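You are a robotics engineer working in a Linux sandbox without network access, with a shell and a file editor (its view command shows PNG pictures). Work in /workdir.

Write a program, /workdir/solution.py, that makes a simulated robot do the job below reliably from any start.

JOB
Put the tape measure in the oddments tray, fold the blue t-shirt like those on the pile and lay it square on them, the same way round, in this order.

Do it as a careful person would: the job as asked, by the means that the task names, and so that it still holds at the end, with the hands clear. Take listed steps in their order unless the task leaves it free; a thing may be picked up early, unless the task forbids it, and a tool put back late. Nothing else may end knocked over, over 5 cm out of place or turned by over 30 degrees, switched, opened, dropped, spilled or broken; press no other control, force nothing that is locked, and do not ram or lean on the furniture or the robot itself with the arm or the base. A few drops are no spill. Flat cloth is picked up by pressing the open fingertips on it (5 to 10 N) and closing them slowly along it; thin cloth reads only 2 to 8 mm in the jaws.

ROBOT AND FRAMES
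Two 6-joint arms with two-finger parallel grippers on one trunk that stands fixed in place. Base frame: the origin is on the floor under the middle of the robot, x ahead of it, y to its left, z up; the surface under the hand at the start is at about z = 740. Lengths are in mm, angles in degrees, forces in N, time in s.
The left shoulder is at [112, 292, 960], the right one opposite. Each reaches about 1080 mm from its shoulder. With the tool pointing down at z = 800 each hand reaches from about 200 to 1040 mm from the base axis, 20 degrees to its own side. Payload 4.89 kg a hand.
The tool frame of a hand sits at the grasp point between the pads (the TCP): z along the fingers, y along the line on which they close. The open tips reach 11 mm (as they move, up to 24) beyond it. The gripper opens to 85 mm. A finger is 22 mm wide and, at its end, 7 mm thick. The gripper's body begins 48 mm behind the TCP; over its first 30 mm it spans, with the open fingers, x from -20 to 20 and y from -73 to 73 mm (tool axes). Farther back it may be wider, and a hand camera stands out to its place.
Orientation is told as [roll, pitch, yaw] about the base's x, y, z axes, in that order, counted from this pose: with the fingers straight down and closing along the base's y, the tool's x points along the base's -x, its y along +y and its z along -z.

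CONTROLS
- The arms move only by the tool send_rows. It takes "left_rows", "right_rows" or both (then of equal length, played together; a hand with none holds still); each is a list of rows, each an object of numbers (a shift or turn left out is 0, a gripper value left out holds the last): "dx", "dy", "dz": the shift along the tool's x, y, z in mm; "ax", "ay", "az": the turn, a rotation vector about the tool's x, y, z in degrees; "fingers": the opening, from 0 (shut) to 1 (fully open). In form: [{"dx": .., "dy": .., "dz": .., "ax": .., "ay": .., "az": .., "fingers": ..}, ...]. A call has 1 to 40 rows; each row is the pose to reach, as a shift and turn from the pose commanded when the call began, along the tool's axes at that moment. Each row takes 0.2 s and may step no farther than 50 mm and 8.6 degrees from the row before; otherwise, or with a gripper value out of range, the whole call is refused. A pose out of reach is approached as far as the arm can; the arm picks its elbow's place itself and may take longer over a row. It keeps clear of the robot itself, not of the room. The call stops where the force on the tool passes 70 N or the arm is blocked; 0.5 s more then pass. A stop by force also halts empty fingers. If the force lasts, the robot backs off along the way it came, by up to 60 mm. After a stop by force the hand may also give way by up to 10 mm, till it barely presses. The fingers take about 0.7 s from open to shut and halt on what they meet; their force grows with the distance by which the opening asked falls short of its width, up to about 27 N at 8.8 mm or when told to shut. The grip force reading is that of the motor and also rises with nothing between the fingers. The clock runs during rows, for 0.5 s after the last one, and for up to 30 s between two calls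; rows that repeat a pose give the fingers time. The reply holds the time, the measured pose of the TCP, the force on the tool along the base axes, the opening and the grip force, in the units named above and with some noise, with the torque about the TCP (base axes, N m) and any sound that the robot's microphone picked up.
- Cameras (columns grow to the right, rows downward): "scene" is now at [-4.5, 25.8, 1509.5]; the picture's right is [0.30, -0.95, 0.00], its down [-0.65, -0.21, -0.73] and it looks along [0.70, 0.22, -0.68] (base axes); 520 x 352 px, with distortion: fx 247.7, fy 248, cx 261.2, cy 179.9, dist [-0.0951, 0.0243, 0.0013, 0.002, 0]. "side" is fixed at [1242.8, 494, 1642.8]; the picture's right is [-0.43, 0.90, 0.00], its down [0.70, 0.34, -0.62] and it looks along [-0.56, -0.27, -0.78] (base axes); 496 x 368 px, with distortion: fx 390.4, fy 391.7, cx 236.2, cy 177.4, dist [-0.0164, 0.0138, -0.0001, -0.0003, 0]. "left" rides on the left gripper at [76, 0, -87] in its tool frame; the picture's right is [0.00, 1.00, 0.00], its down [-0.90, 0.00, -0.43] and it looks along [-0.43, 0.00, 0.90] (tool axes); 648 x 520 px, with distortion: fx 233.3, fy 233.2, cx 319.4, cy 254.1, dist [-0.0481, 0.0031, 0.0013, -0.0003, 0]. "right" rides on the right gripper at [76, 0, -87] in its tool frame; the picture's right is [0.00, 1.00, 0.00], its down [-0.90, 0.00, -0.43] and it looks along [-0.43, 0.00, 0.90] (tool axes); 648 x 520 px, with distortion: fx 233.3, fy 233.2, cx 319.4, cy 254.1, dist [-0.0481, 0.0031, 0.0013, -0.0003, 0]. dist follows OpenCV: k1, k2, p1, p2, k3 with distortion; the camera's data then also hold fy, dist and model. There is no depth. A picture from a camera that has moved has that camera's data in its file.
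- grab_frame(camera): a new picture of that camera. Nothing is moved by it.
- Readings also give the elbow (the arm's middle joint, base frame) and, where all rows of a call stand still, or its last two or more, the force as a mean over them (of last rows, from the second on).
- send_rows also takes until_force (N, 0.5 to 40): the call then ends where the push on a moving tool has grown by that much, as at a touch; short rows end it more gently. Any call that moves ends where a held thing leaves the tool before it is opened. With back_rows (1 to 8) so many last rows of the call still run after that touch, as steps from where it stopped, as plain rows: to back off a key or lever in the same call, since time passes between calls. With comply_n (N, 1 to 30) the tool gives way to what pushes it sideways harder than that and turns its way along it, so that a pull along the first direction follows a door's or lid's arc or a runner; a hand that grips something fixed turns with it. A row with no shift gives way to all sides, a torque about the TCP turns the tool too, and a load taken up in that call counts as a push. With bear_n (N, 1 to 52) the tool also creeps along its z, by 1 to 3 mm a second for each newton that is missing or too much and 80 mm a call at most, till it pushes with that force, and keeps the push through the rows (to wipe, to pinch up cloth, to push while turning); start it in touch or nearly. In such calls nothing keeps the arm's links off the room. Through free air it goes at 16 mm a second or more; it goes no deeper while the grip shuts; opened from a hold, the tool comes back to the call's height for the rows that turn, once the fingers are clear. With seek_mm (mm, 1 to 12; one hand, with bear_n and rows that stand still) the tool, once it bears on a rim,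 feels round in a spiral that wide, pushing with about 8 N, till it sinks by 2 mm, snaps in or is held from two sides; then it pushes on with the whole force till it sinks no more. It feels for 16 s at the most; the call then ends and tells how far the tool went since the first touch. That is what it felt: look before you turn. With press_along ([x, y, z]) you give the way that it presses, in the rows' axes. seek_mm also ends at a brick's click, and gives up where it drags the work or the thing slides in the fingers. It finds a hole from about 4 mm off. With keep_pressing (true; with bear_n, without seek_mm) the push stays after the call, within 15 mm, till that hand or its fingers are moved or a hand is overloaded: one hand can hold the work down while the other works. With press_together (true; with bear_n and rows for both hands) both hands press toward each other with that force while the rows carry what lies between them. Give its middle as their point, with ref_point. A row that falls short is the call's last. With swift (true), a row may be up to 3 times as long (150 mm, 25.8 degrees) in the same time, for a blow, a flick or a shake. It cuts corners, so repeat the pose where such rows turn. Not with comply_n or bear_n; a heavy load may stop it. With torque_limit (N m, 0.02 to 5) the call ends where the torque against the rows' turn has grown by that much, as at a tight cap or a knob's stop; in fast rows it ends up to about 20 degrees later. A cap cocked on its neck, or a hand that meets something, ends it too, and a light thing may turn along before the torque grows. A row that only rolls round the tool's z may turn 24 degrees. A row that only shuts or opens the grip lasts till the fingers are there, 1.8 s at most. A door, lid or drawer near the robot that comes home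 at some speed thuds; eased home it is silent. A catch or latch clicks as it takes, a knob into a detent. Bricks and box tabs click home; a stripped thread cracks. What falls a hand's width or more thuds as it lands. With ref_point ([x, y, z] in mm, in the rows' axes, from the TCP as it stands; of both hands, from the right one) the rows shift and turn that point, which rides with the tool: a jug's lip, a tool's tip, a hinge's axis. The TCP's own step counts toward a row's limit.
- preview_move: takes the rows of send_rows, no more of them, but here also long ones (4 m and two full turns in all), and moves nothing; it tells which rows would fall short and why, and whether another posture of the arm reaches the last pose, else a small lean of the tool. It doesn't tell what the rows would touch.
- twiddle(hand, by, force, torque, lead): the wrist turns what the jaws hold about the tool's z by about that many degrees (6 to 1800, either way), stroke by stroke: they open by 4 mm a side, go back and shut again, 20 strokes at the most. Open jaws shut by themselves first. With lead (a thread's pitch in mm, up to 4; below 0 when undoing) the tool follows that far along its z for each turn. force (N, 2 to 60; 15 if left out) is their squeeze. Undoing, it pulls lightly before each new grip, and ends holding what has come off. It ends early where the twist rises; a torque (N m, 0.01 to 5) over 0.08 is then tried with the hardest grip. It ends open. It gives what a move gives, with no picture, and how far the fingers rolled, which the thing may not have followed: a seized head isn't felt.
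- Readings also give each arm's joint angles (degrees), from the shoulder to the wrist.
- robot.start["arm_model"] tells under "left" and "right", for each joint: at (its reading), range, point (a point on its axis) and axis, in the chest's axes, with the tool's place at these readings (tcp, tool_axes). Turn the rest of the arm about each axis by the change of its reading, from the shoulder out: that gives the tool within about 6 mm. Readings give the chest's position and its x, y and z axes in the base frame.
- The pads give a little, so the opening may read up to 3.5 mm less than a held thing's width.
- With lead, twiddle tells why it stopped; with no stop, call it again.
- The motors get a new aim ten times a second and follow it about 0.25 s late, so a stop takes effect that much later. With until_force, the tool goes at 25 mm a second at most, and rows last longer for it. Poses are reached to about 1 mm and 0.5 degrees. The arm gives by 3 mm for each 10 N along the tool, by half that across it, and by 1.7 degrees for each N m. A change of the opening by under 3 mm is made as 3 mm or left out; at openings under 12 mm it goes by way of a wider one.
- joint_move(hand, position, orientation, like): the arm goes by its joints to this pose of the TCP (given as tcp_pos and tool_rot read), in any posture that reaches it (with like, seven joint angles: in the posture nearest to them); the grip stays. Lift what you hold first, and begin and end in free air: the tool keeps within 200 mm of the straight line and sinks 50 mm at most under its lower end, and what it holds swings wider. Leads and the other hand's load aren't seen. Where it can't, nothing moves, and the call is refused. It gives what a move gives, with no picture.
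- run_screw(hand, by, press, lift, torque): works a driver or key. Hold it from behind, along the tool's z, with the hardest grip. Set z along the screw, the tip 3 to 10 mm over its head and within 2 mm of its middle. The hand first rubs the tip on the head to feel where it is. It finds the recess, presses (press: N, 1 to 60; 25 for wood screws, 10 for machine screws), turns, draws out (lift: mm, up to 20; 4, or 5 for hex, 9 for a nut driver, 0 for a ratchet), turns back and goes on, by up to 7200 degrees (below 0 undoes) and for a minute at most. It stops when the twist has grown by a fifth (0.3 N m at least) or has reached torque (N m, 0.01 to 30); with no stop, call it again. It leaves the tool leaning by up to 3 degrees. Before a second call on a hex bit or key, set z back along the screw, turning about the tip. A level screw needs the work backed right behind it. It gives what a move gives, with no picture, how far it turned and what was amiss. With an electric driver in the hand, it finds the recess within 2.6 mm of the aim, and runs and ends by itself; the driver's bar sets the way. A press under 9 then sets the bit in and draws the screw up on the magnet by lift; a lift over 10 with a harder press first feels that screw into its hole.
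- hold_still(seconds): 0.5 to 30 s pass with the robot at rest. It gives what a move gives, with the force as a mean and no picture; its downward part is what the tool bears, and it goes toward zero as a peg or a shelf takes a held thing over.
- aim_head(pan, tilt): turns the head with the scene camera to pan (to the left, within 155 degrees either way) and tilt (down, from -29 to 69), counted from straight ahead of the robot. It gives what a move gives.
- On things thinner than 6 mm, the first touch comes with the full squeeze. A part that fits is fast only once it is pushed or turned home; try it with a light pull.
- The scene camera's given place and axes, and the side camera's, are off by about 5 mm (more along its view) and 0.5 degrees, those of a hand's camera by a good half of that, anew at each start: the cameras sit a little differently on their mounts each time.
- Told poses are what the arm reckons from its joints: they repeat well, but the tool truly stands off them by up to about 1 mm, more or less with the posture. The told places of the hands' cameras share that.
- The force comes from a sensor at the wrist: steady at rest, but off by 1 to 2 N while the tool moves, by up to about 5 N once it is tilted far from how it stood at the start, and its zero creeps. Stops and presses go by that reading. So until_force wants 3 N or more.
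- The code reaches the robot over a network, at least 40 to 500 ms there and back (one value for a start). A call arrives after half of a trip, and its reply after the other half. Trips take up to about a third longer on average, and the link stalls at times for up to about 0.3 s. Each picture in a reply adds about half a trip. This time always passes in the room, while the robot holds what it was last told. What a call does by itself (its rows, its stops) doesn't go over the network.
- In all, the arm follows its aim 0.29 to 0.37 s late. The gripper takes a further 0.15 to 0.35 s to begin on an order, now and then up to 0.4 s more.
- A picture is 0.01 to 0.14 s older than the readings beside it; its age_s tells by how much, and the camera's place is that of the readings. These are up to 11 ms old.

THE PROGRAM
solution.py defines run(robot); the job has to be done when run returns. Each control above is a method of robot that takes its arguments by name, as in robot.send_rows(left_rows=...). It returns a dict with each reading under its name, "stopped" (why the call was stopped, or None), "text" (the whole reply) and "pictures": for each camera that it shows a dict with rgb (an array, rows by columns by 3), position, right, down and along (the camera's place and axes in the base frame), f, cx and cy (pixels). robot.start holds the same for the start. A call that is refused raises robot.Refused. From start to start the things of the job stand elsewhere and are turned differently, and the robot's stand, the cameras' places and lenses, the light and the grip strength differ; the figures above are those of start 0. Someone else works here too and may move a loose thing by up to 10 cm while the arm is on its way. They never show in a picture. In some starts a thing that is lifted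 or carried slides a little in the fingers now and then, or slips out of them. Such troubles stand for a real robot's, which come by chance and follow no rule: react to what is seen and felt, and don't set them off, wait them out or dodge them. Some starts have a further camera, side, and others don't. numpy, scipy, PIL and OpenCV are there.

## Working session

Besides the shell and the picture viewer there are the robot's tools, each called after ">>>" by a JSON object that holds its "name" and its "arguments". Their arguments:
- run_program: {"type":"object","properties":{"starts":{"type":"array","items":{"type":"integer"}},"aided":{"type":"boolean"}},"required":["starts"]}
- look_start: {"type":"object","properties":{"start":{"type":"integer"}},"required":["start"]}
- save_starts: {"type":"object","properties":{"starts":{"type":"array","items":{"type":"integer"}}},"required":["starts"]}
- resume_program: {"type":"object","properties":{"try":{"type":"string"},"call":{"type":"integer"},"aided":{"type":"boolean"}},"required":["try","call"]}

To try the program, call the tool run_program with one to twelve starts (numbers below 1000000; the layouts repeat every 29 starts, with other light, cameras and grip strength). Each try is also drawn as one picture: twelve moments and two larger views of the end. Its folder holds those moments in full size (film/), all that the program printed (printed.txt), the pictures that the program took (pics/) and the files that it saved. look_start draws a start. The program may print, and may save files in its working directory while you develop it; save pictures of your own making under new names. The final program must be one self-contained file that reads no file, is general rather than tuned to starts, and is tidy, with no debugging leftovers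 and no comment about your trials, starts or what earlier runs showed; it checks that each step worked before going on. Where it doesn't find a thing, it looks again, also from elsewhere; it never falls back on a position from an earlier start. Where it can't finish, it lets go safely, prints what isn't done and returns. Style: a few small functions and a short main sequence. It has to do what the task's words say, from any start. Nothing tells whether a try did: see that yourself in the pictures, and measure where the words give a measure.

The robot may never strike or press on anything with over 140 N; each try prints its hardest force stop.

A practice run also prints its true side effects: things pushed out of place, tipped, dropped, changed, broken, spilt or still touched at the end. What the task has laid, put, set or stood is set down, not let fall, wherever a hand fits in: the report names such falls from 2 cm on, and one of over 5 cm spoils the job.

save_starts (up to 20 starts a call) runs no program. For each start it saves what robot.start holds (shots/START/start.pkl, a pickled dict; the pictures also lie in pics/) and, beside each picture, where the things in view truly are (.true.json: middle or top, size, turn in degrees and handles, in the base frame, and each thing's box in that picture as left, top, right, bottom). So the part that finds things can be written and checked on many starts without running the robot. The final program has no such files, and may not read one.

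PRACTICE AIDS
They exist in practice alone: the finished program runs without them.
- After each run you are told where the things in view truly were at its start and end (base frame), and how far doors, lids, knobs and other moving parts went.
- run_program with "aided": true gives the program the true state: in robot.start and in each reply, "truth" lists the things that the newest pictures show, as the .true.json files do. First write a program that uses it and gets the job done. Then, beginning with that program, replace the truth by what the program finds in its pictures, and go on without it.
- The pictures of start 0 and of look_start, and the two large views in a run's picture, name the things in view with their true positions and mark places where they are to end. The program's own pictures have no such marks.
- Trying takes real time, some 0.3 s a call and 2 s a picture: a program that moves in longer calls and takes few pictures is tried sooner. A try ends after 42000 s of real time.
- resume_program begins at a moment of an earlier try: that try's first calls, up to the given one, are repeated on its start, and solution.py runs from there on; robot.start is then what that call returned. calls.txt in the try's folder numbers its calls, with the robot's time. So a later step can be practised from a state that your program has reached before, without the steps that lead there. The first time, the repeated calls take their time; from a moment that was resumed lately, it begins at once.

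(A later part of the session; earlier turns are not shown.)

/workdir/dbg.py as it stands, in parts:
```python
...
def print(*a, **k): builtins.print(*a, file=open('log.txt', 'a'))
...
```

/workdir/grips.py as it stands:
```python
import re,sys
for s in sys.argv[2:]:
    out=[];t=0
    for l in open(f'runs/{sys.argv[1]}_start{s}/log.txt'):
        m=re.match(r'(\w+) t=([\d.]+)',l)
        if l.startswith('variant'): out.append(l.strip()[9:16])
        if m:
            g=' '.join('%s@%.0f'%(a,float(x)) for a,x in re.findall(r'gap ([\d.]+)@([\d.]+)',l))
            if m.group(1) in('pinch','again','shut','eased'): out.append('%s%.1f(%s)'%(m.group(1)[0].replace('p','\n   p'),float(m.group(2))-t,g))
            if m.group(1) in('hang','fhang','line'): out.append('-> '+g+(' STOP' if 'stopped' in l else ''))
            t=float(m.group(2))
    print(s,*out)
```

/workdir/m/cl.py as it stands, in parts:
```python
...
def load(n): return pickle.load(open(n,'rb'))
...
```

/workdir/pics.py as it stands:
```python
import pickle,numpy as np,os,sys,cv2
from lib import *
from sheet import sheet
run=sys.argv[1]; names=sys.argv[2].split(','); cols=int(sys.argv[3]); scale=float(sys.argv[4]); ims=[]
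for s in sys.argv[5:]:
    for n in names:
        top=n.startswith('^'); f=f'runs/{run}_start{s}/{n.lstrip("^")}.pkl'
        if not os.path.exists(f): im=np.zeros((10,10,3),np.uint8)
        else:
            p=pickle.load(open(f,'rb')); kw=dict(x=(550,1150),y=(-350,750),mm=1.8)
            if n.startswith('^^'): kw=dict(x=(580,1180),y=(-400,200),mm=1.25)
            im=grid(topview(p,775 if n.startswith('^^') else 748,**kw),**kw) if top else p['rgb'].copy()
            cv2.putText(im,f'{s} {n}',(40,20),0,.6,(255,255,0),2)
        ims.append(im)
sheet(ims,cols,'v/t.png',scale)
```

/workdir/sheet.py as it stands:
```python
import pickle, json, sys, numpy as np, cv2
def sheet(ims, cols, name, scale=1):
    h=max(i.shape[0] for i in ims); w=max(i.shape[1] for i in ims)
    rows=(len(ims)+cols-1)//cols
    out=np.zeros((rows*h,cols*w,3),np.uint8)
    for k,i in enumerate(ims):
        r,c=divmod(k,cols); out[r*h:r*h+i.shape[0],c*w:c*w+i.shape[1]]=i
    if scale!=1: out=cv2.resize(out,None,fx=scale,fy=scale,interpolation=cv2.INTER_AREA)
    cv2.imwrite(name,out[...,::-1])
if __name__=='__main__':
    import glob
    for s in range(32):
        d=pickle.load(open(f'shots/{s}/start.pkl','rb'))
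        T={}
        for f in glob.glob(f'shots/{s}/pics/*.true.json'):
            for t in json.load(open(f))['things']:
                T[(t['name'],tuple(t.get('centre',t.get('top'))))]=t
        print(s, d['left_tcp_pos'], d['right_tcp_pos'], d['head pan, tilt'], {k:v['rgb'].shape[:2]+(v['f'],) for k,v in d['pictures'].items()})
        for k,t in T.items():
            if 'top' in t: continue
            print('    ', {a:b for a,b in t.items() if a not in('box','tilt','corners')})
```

```bash
cd /workdir; cat runs/008_start9/log.txt | cut -c1-330; python3 pics.py 008 b,c,d,e,g,h,k,m 4 0.9 9 11
```

```text
variant ('ramp', 38, 275, -20, 0.9, 9, 0, 8)
survey tape [ 894.9 -168.6  779. ] tray (array([753., 640., 740.]), 0.0) pile (array([ 931.9, -180.3,  779. ]), -5.906150817871094)
tape [ 894.9 -168.6  779. ] [ 897.3 -168.7  779. ]
grip t=12.9  l [680, 420, 1130] lean 18 F[-1, -1, 0] gap 85.1@0.1 | r [897, -169, 782] lean 0 F[-1, 0, 3] gap 53.1@20.7
set t=18.4 stopped in row 8 (right hand): the force on the tool changed by as muc l [680, 420, 1130] lean 18 F[-1, -1, 0] gap 85.1@0.1 | r [829, -99, 779] lean 0 F[0, 0, 2] gap 53.1@20.2
survey tape [ 827.2 -100.4  779. ] tray (array([753., 640., 740.]), 0.0) pile (array([ 931.5, -180.7,  779. ]), -5.710594177246094)
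tape [ 827.2 -100.4  779. ] [831.  -99.5 779. ]
grip t=36.9  l [831, -99, 782] lean 5 F[-1, 0, 0] gap 53.6@20.9 | r [640, -330, 1100] lean 10 F[0, -1, 0] gap 85.1@0.1
tray (array([753., 640., 740.]), 0.0) (array([750.3, 640.8, 740. ]), 0.0)
set t=46.1 stopped in row 8 (left hand): the force on the tool changed by as much l [750, 641, 747] lean 5 F[0, -1, 1] gap 53.6@20.2 | r [640, -330, 1100] lean 10 F[0, -1, 0] gap 85.1@0.0
survey tape [751.4 641.3 740. ] tray (array([753., 640., 740.]), 0.0) pile (array([ 930.9, -181.9,  779. ]), -5.194427490234375)
down t=56.1  l [851, 459, 745] lean 0 F[0, 0, 0] gap 35.6@0.1 | r [836, 52, 745] lean 0 F[0, 0, 0] gap 35.2@0.1
pinch t=61.7  l [851, 459, 743] lean 0 F[-1, -1, 6] gap 4.8@7.3 | r [837, 52, 743] lean 0 F[0, 0, 5] gap 5.3@9.7
shut t=63.0  l [851, 459, 743] lean 1 F[0, -1, 5] gap 3.9@20.7 | r [837, 52, 743] lean 0 F[0, 0, 5] gap 4.4@20.9
edge 650.0 cy 222.35629387494765
hang t=68.0  l [632, 448, 1429] lean 45 F[-2, -5, 1] gap 3.9@20.5 | r [631, -4, 1428] lean 45 F[-2, 3, -1] gap 4.4@21.0
collar 325 34.0
turn t=72.2  l [1029, 450, 1066] lean 45 F[-2, -6, 2] gap 3.9@20.6 | r [1028, -1, 1066] lean 54 F[-2, 2, -1] gap 4.4@20.9
    b {'own_corners': [[1021.0, 459.0, 1046.0], [1031.0, -10.0, 1049.0], [863.0, 33.0, 741.0], [890.0, 437.0, 741.0]], 'neck': [677.0, 228.0, 742.0], 'top_z': 1087.0, 'lies_open': 0.47, 'corners': [[1055.0, -16.0, 1061.0], [1047.0, 468.0, 1064.0], [705.0, 345.0, 748.0], [726.0, 32.0, 742.0]]}
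hem t=75.9  l [733, 448, 757] lean 20 F[0, -4, 1] gap 3.9@20.8 | r [734, -3, 757] lean 20 F[0, 2, 0] gap 4.4@21.0
    c {'own_corners': [[720.0, 469.0, 742.0], [718.0, -15.0, 742.0], [849.0, 34.0, 741.0], [883.0, 436.0, 741.0]], 'neck': [666.0, 230.0, 742.0], 'top_z': 776.0, 'lies_open': 0.46, 'corners': [[1013.0, -19.0, 742.0], [1017.0, 467.0, 752.0], [720.0, 469.0, 742.0], [718.0, -15.0, 742.0]]}
fold {'left': np.float64(1018.0), 'right': np.float64(1010.0)} left rim 239.64370612505235
down t=85.6  l [1003, 439, 749] lean 7 F[-1, 0, 0] gap 34.0@0.1 | r [995, 5, 753] lean 28 F[-2, 1, 0] gap 34.5@0.1
pinch t=92.0  l [1004, 439, 745] lean 7 F[-1, -1, 6] gap 3.2@3.5 | r [999, 9, 748] lean 28 F[-3, 2, 6] gap 4.4@6.9
shut t=93.3  l [1004, 439, 745] lean 7 F[-1, -1, 5] gap 2.3@20.0 | r [999, 10, 748] lean 28 F[-3, 1, 7] gap 3.7@21.2
x1 1087.12397560635 670.0 -85.64370612505236
fhang t=98.5  l [1087, 128, 1177] lean 73 F[-1, -4, 2] gap 2.3@20.5 | r [1085, -298, 1177] lean 54 F[-2, 0, -1] gap 3.7@21.3
    d {'own_corners': [[1059.0, 131.0, 886.0], [1016.0, -303.0, 918.0], [1088.0, -341.0, 887.0], [1094.0, 159.0, 925.0]], 'neck': [1089.0, -61.0, 793.0], 'top_z': 1192.0, 'lies_open': 0.13, 'corners': [[1153.0, 166.0, 914.0], [1081.0, 168.0, 948.0], [1023.0, -314.0, 915.0], [1135.0, -353.0, 894.0]]}
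flipped t=103.3  l [671, 128, 758] lean 20 F[0, -1, 1] gap 2.3@21.3 | r [671, -297, 758] lean 20 F[0, 0, 1] gap 3.7@20.5
    e {'own_corners': [[876.0, 119.0, 742.0], [863.0, -314.0, 776.0], [922.0, -337.0, 746.0], [893.0, 155.0, 741.0]], 'neck': [1037.0, -77.0, 781.0], 'top_z': 797.0, 'lies_open': 0.54, 'corners': [[946.0, -366.0, 752.0], [944.0, 174.0, 746.0], [653.0, 132.0, 759.0], [645.0, -317.0, 748.0]]}
near 650.0 far 350.0 rim 221.64370612505235 print [196.1   2.7] 0.9710220098495483
down t=114.7  l [670, 54, 751] lean 18 F[-1, -1, 2] gap 34.5@0.0 | r [926, 58, 750] lean 17 F[-1, 0, 0] gap 76.8@0.1
pinch t=148.9  l [674, 54, 745] lean 18 F[0, 0, 9] gap 3.2@3.4 | r [929, 60, 747] lean 17 F[0, 1, 10] gap 5.5@9.7
shut t=150.2  l [674, 54, 745] lean 18 F[0, -1, 9] gap 2.3@20.4 | r [929, 60, 747] lean 18 F[0, 1, 11] gap 5.3@20.5
line t=154.9  l [775, -120, 1278] lean 40 F[2, -2, -2] gap 2.3@20.7 | r [1039, -142, 1276] lean 71 F[-7, 3, -1] gap 5.3@21.2
    g {'own_corners': [[1004.0, -115.0, 1223.0], [935.0, -27.0, 910.0], [1028.0, -205.0, 822.0], [1021.0, -98.0, 1124.0]], 'neck': [1133.0, -141.0, 1158.0], 'top_z': 1306.0, 'lies_open': 0.15, 'corners': [[1160.0, -127.0, 1094.0], [825.0, -29.0, 932.0], [776.0, -149.0, 1149.0], [1146.0, -168.0, 1230.0]]}
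half t=158.4  l [756, -308, 1060] lean 41 F[1, -2, -2] gap 2.3@20.8 | r [1021, -331, 1059] lean 39 F[-4, 3, -1] gap 5.3@20.8
    h {'own_corners': [[984.0, -311.0, 1016.0], [926.0, -125.0, 805.0], [1027.0, -228.0, 780.0], [996.0, -267.0, 923.0]], 'neck': [1102.0, -364.0, 918.0], 'top_z': 1082.0, 'lies_open': 0.18, 'corners': [[1066.0, -224.0, 804.0], [806.0, -157.0, 784.0], [735.0, -302.0, 1051.0], [1119.0, -360.0, 852.0]]}
landed t=162.0  l [781, -38, 801] lean 30 F[1, -2, -1] gap 2.3@20.7 | r [1044, -61, 802] lean 35 F[-3, 0, 0] gap 5.3@20.4
    k {'own_corners': [[1008.0, -84.0, 789.0], [932.0, -130.0, 795.0], [1027.0, -227.0, 780.0], [1008.0, -164.0, 800.0]], 'neck': [1127.0, -209.0, 768.0], 'top_z': 837.0, 'lies_open': 0.3, 'corners': [[1110.0, -68.0, 808.0], [766.0, -20.0, 798.0], [749.0, -252.0, 812.0], [1103.0, -331.0, 794.0]]}
end t=166.5  l [780, 149, 1059] lean 18 F[-1, -1, 0] gap 29.2@0.0 | r [862, -181, 1121] lean 12 F[0, -1, 0] gap 29.9@0.1
    m {'own_corners': [[1007.0, -87.0, 788.0], [932.0, -132.0, 795.0], [1027.0, -227.0, 780.0], [1007.0, -167.0, 799.0]], 'neck': [1128.0, -209.0, 767.0], 'top_z': 837.0, 'lies_open': 0.3, 'corners': [[1113.0, -61.0, 799.0], [779.0, -11.0, 788.0], [749.0, -255.0, 811.0], [1102.0, -333.0, 790.0]]}
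```

View /workdir/v/t.png

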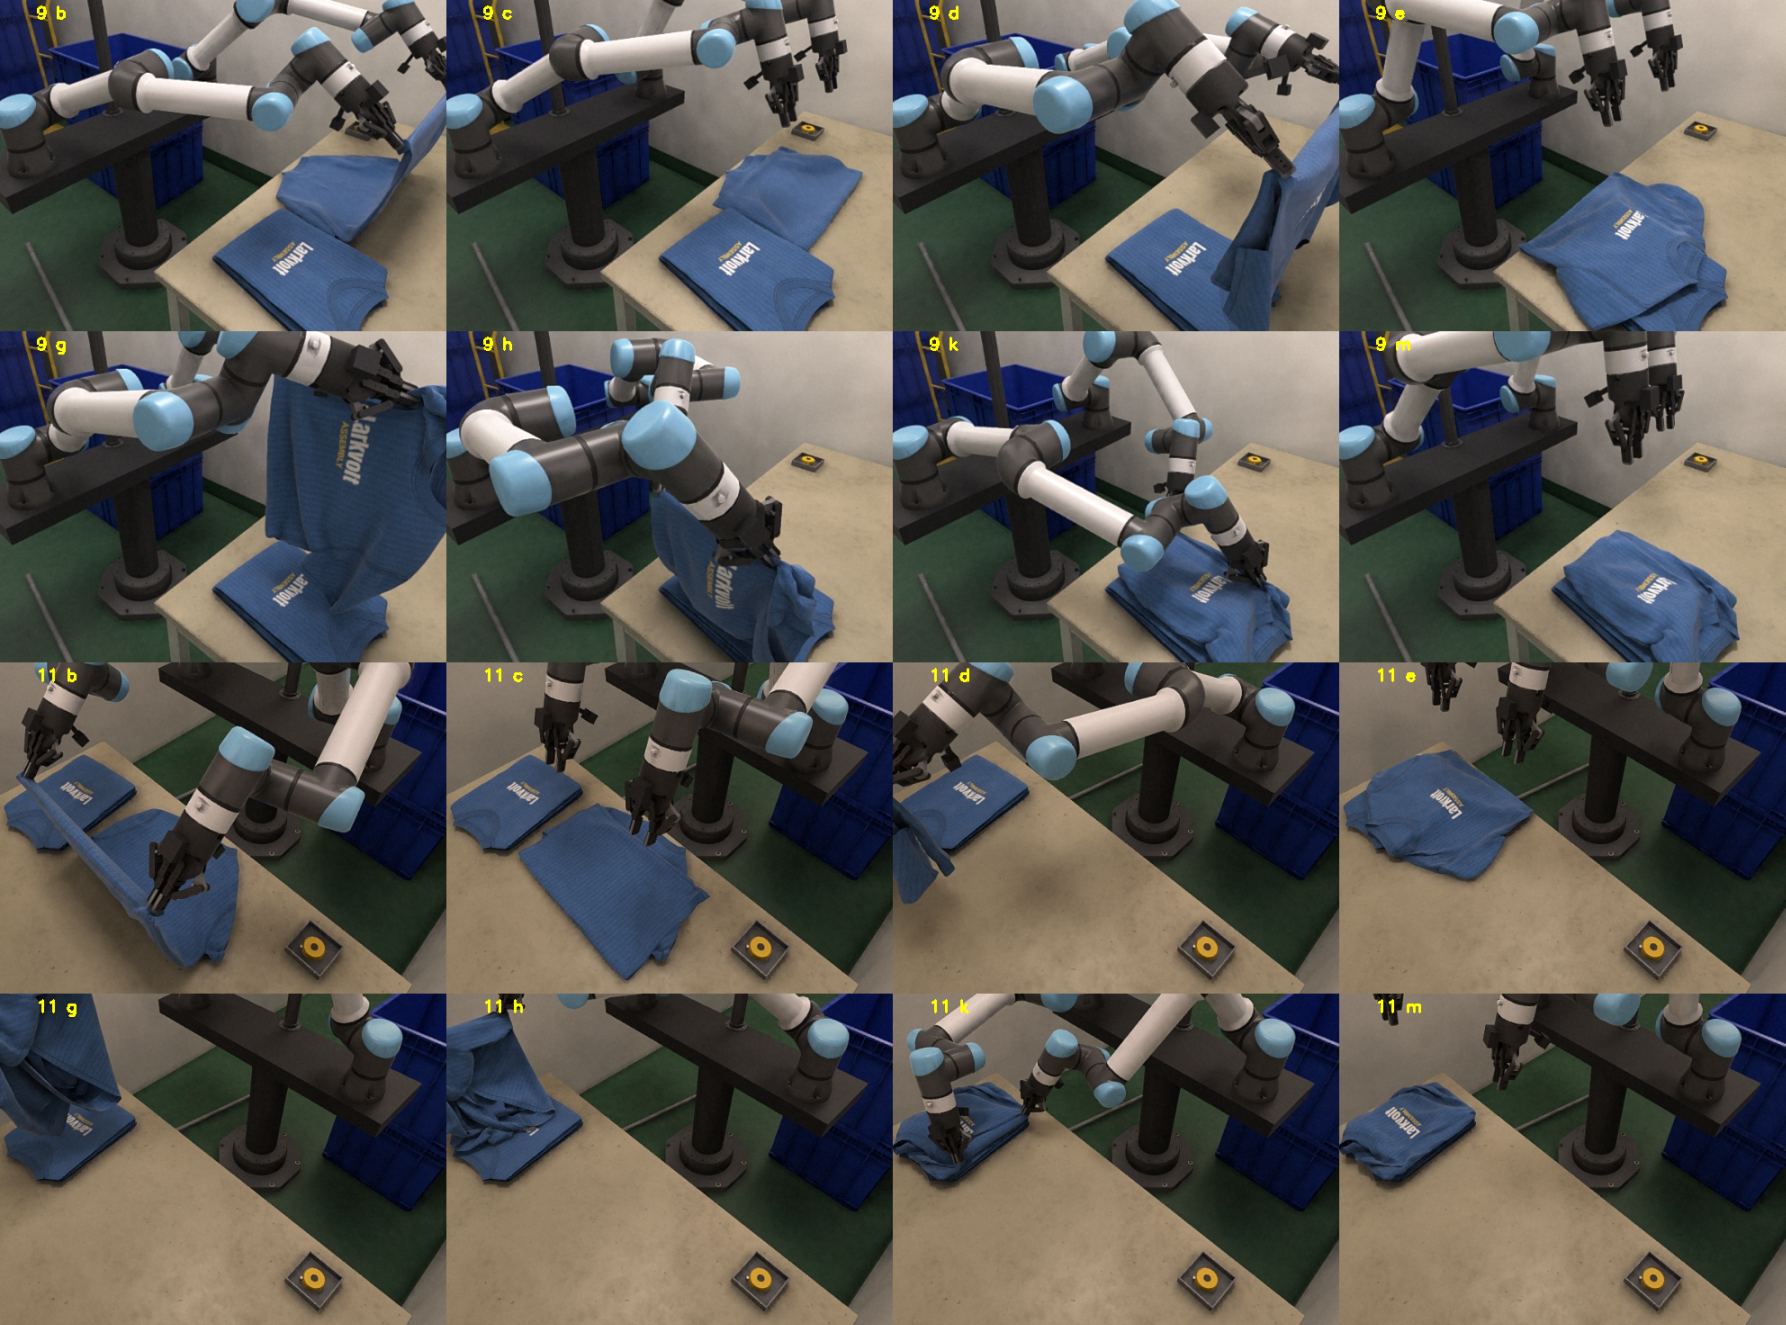

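```bash
cd /workdir; python3 pics.py 008 ^^s0_right,^^e_right,^^m_right,m_right 4 0.9 9 11 7
```

```text
(no output)
```

View /workdir/v/t.png

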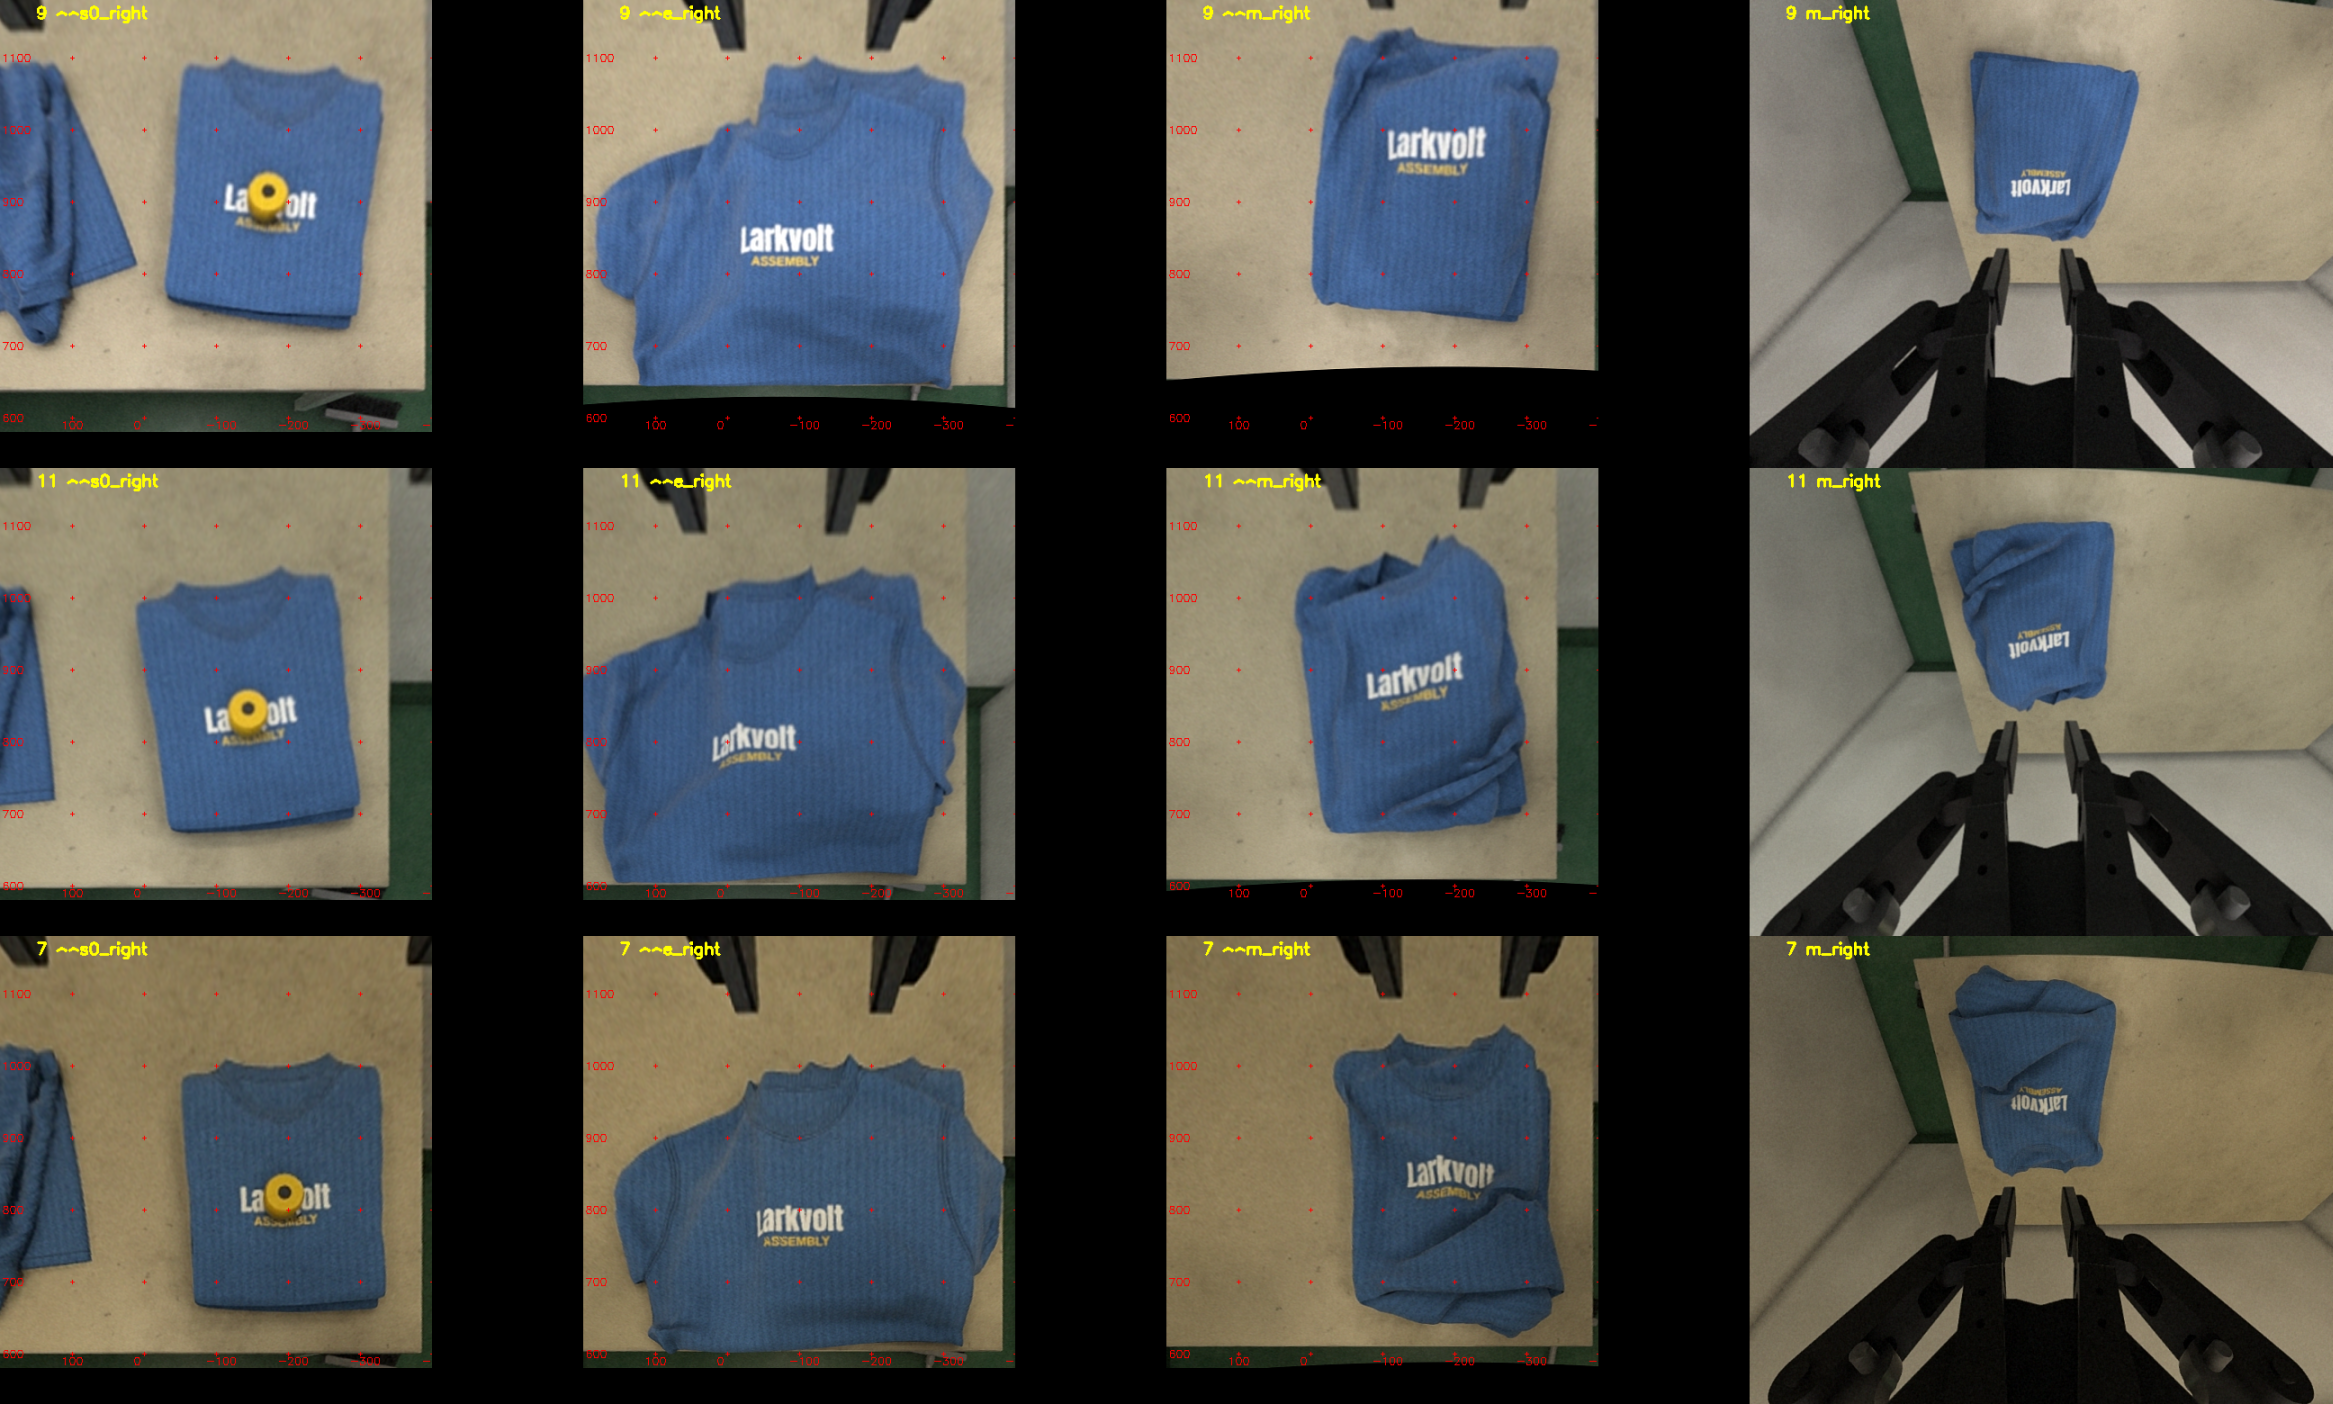

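```bash
cd /workdir; python3 grips.py 008 0 1 2 4 5 7 9 11 14 18 10 23; cat runs/008_start9/calls.txt | cut -c1-200 | tail -32; python3 -c "
import pickle
p=pickle.load(open('piles.pkl','rb')); print(p)" | cut -c1-2500
```

```text
0 'fast', 
   p3.6(4.8@17 3.1@27) -> 4.8@17 3.1@27 
   p6.3(4.4@27 6.1@4) a2.2(4.4@27 3.1@27) -> 4.4@26 3.1@27 
   p6.4(4.8@5 3.6@27) a1.8(2.7@26 3.6@27) -> 2.7@26 3.6@26
1 'tiny', 
   p3.5(3.6@32 3.6@32) -> 3.6@32 3.6@32 
   p3.7(2.4@33 2.8@24) -> 2.4@33 2.8@24 
   p7.8(3.2@28 4.1@7) a5.9(3.2@28 4.1@6) -> 3.2@28 3.6@5
2 'short' 
   p4.0(4.4@10 4.4@11) s1.4(3.6@29 3.6@30) -> 3.6@30 3.6@30 
   p3.8(4.0@10 2.0@4) s5.8(3.2@30 2.0@4) a6.0(3.2@29 2.0@4) -> 3.2@30 0.0@25 STOP 
   p2.3(2.4@0 2.0@0) s1.6(0.0@24 0.0@24) -> 0.0@24 0.0@24
4 'tiny', 
   p7.8(3.6@28 2.6@6) a2.0(3.6@28 2.3@28) -> 3.6@28 2.3@28 
   p8.1(4.3@7 4.3@28) a1.5(3.3@28 4.3@28) -> 3.3@27 4.0@28 
   p5.2(3.3@28 3.6@27) -> 3.3@27 3.3@26
5 'fast', 
   p3.4(3.2@35 3.6@41) -> 3.2@35 3.6@42 
   p6.5(6.0@8 4.0@40) a2.3(4.0@42 4.0@40) -> 3.6@42 4.0@39 
   p3.9(2.4@42 2.8@42) -> 2.4@42 2.8@41
7 'ramp', 
   p5.4(4.4@7 5.5@11) s1.5(3.6@20 4.8@21) -> 3.6@21 4.8@20 
   p6.6(4.4@6 5.1@11) s1.5(3.2@21 4.0@20) -> 2.9@20 3.6@20 
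   p7.0(4.0@6 4.4@7) s1.7(3.2@21 3.6@21) -> 3.2@21 3.6@21
9 'ramp', 
   p5.6(4.8@7 5.3@10) s1.3(3.9@21 4.4@21) -> 3.9@20 4.4@21 
   p6.4(3.2@4 4.4@7) s1.3(2.3@20 3.7@21) -> 2.3@20 3.7@21 
   p34.2(3.2@3 5.5@10) s1.3(2.3@20 5.3@20) -> 2.3@21 5.3@21
11 'short' 
   p3.7(4.7@10 5.0@11) s1.3(4.0@30 4.3@30) -> 4.0@30 4.3@30 
   p4.0(2.9@5 4.0@6) s5.7(2.2@30 4.0@6) a5.9(2.2@30 4.0@6) -> 2.2@30 3.2@4 
   p3.8(2.9@4 4.3@9) s1.3(2.5@30 3.6@30) -> 2.5@30 3.6@30
14 'tiny', 
   p3.2(3.8@19 3.2@21) -> 3.8@18 3.2@21 
   p4.0(5.8@21 1.9@21) -> 5.1@21 1.9@20 
   p11.4(8.0@4 2.6@20) a10.8(8.0@3 2.6@21) -> 0.0@9 2.6@21 STOP
18 'ramp', 
   p6.5(4.4@12 2.4@23) s6.1(3.3@44 2.4@23) -> 3.3@43 2.0@23 
   p11.4(4.0@11 4.4@10) s1.6(3.3@44 3.3@44) -> 3.3@44 3.3@44 
   p6.2(2.0@40 3.5@8) s1.6(2.0@40 2.4@44) -> 2.0@38 2.4@44
10 'fast', 
   p6.4(3.1@41 4.4@7) a2.0(3.1@42 3.1@42) -> 3.1@42 3.1@42 
   p6.3(2.1@42 4.4@5) a2.2(2.1@42 2.3@42) -> 2.1@42 2.3@42 
   p3.2(2.3@42 2.7@42) -> 2.3@41 2.3@42
23 'short' 
   p3.4(4.7@17 4.4@15) s1.1(3.6@43 3.6@43) -> 3.6@43 3.6@43 
   p3.4(4.7@15 4.7@14) s1.3(3.6@43 3.6@43) -> 3.6@42 3.1@43 
   p3.4(2.3@16 2.3@0) s5.7(2.3@16 1.6@42) -> 2.3@16 1.3@42
45 85.6 s send_rows
46 92.0 s send_rows
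47 93.3 s send_rows
48 98.5 s send_rows
49 98.6 s grab_frame
50 98.7 s grab_frame
51 103.3 s send_rows
52 104.8 s send_rows
53 109.8 s send_rows
54 109.8 s grab_frame
55 109.9 s grab_frame
56 110.1 s grab_frame
57 112.4 s send_rows
58 114.7 s send_rows
59 148.9 s send_rows
60 150.2 s send_rows
61 150.3 s grab_frame
62 154.9 s send_rows
63 155.0 s grab_frame
64 155.1 s grab_frame
65 155.2 s grab_frame
66 158.4 s send_rows
67 158.5 s grab_frame
68 158.6 s grab_frame
69 162.0 s send_rows
70 162.0 s grab_frame
71 163.6 s send_rows
72 166.5 s send_rows
73 166.6 s grab_frame
74 166.7 s grab_frame
75 166.8 s grab_frame
76 167.0 s grab_frame
{0: (array([ 907., -162.,  779.]), 18.0, 600), 1: (array([ 852., -169.,  779.]), 5.0, 600), 2: (array([874., -82., 779.]), 4.0, 600), 3: (array([ 829., -115.,  779.]), -1.0, 600), 4: (array([ 889., -109.,  779.]), 1.0, 600), 5: (array([ 818., -153.,  779.]), 0.0, 600), 6: (array([ 864., -108.,  779.]), 0.0, 600), 7: (array([ 847., -194.,  779.]), 2.0, 600), 8: (array([ 915., -120.,  779.]), -2.0, 600), 9: (array([ 952., -166.,  779.]), -9.0, 650), 10: (array([ 914.26165771, -169.71920776,  779.        ]), -2.3859405517578125, 650), 11: (array([ 869., -144.,  779.]), 8.0, 600), 12: (array([ 837., -115.,  779.]), 2.0, 600), 13: (array([ 858., -152.,  779.]), -2.0, 600), 14: (array([870., -45., 779.]), -6.0, 600), 15: (array([ 846., -106.,  779.]), 0.0, 600), 16: (array([ 869.56439209, -194.64355469,  779.        ]), 5.710593223571777, 650), 17: (array([ 897., -142.,  779.]), 4.0, 600), 18: (array([ 830., -165.,  779.]), -9.0, 600), 19: (array([830., -63., 779.]), -3.0, 600), 20: (array([ 928.48260498, -169.97792053,  779.        ]), 11.592175483703613, 650), 21: (array([ 894.28131104, -133.0168457 ,  779.        ]), -3.4238662719726562, 600),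 22: (array([ 902., -177.,  779.]), 12.0, 600), 23: (array([ 801., -105.,  779.]), 0.0, 600), 24: (array([ 882.03540039, -109.15454102,  779.        ]), -1.1017074584960938, 600), 25: (array([815., -95., 779.]), 1.0, 600), 26: (array([ 826., -123.,  779.]), -7.0, 600), 27: (array([ 916.88830566, -156.74932861,  779.        ]), 18.09390640258789, 650), 28: (array([ 888.42370605, -155.18876648,  779.        ]), 0.5256345868110657, 600)}
```

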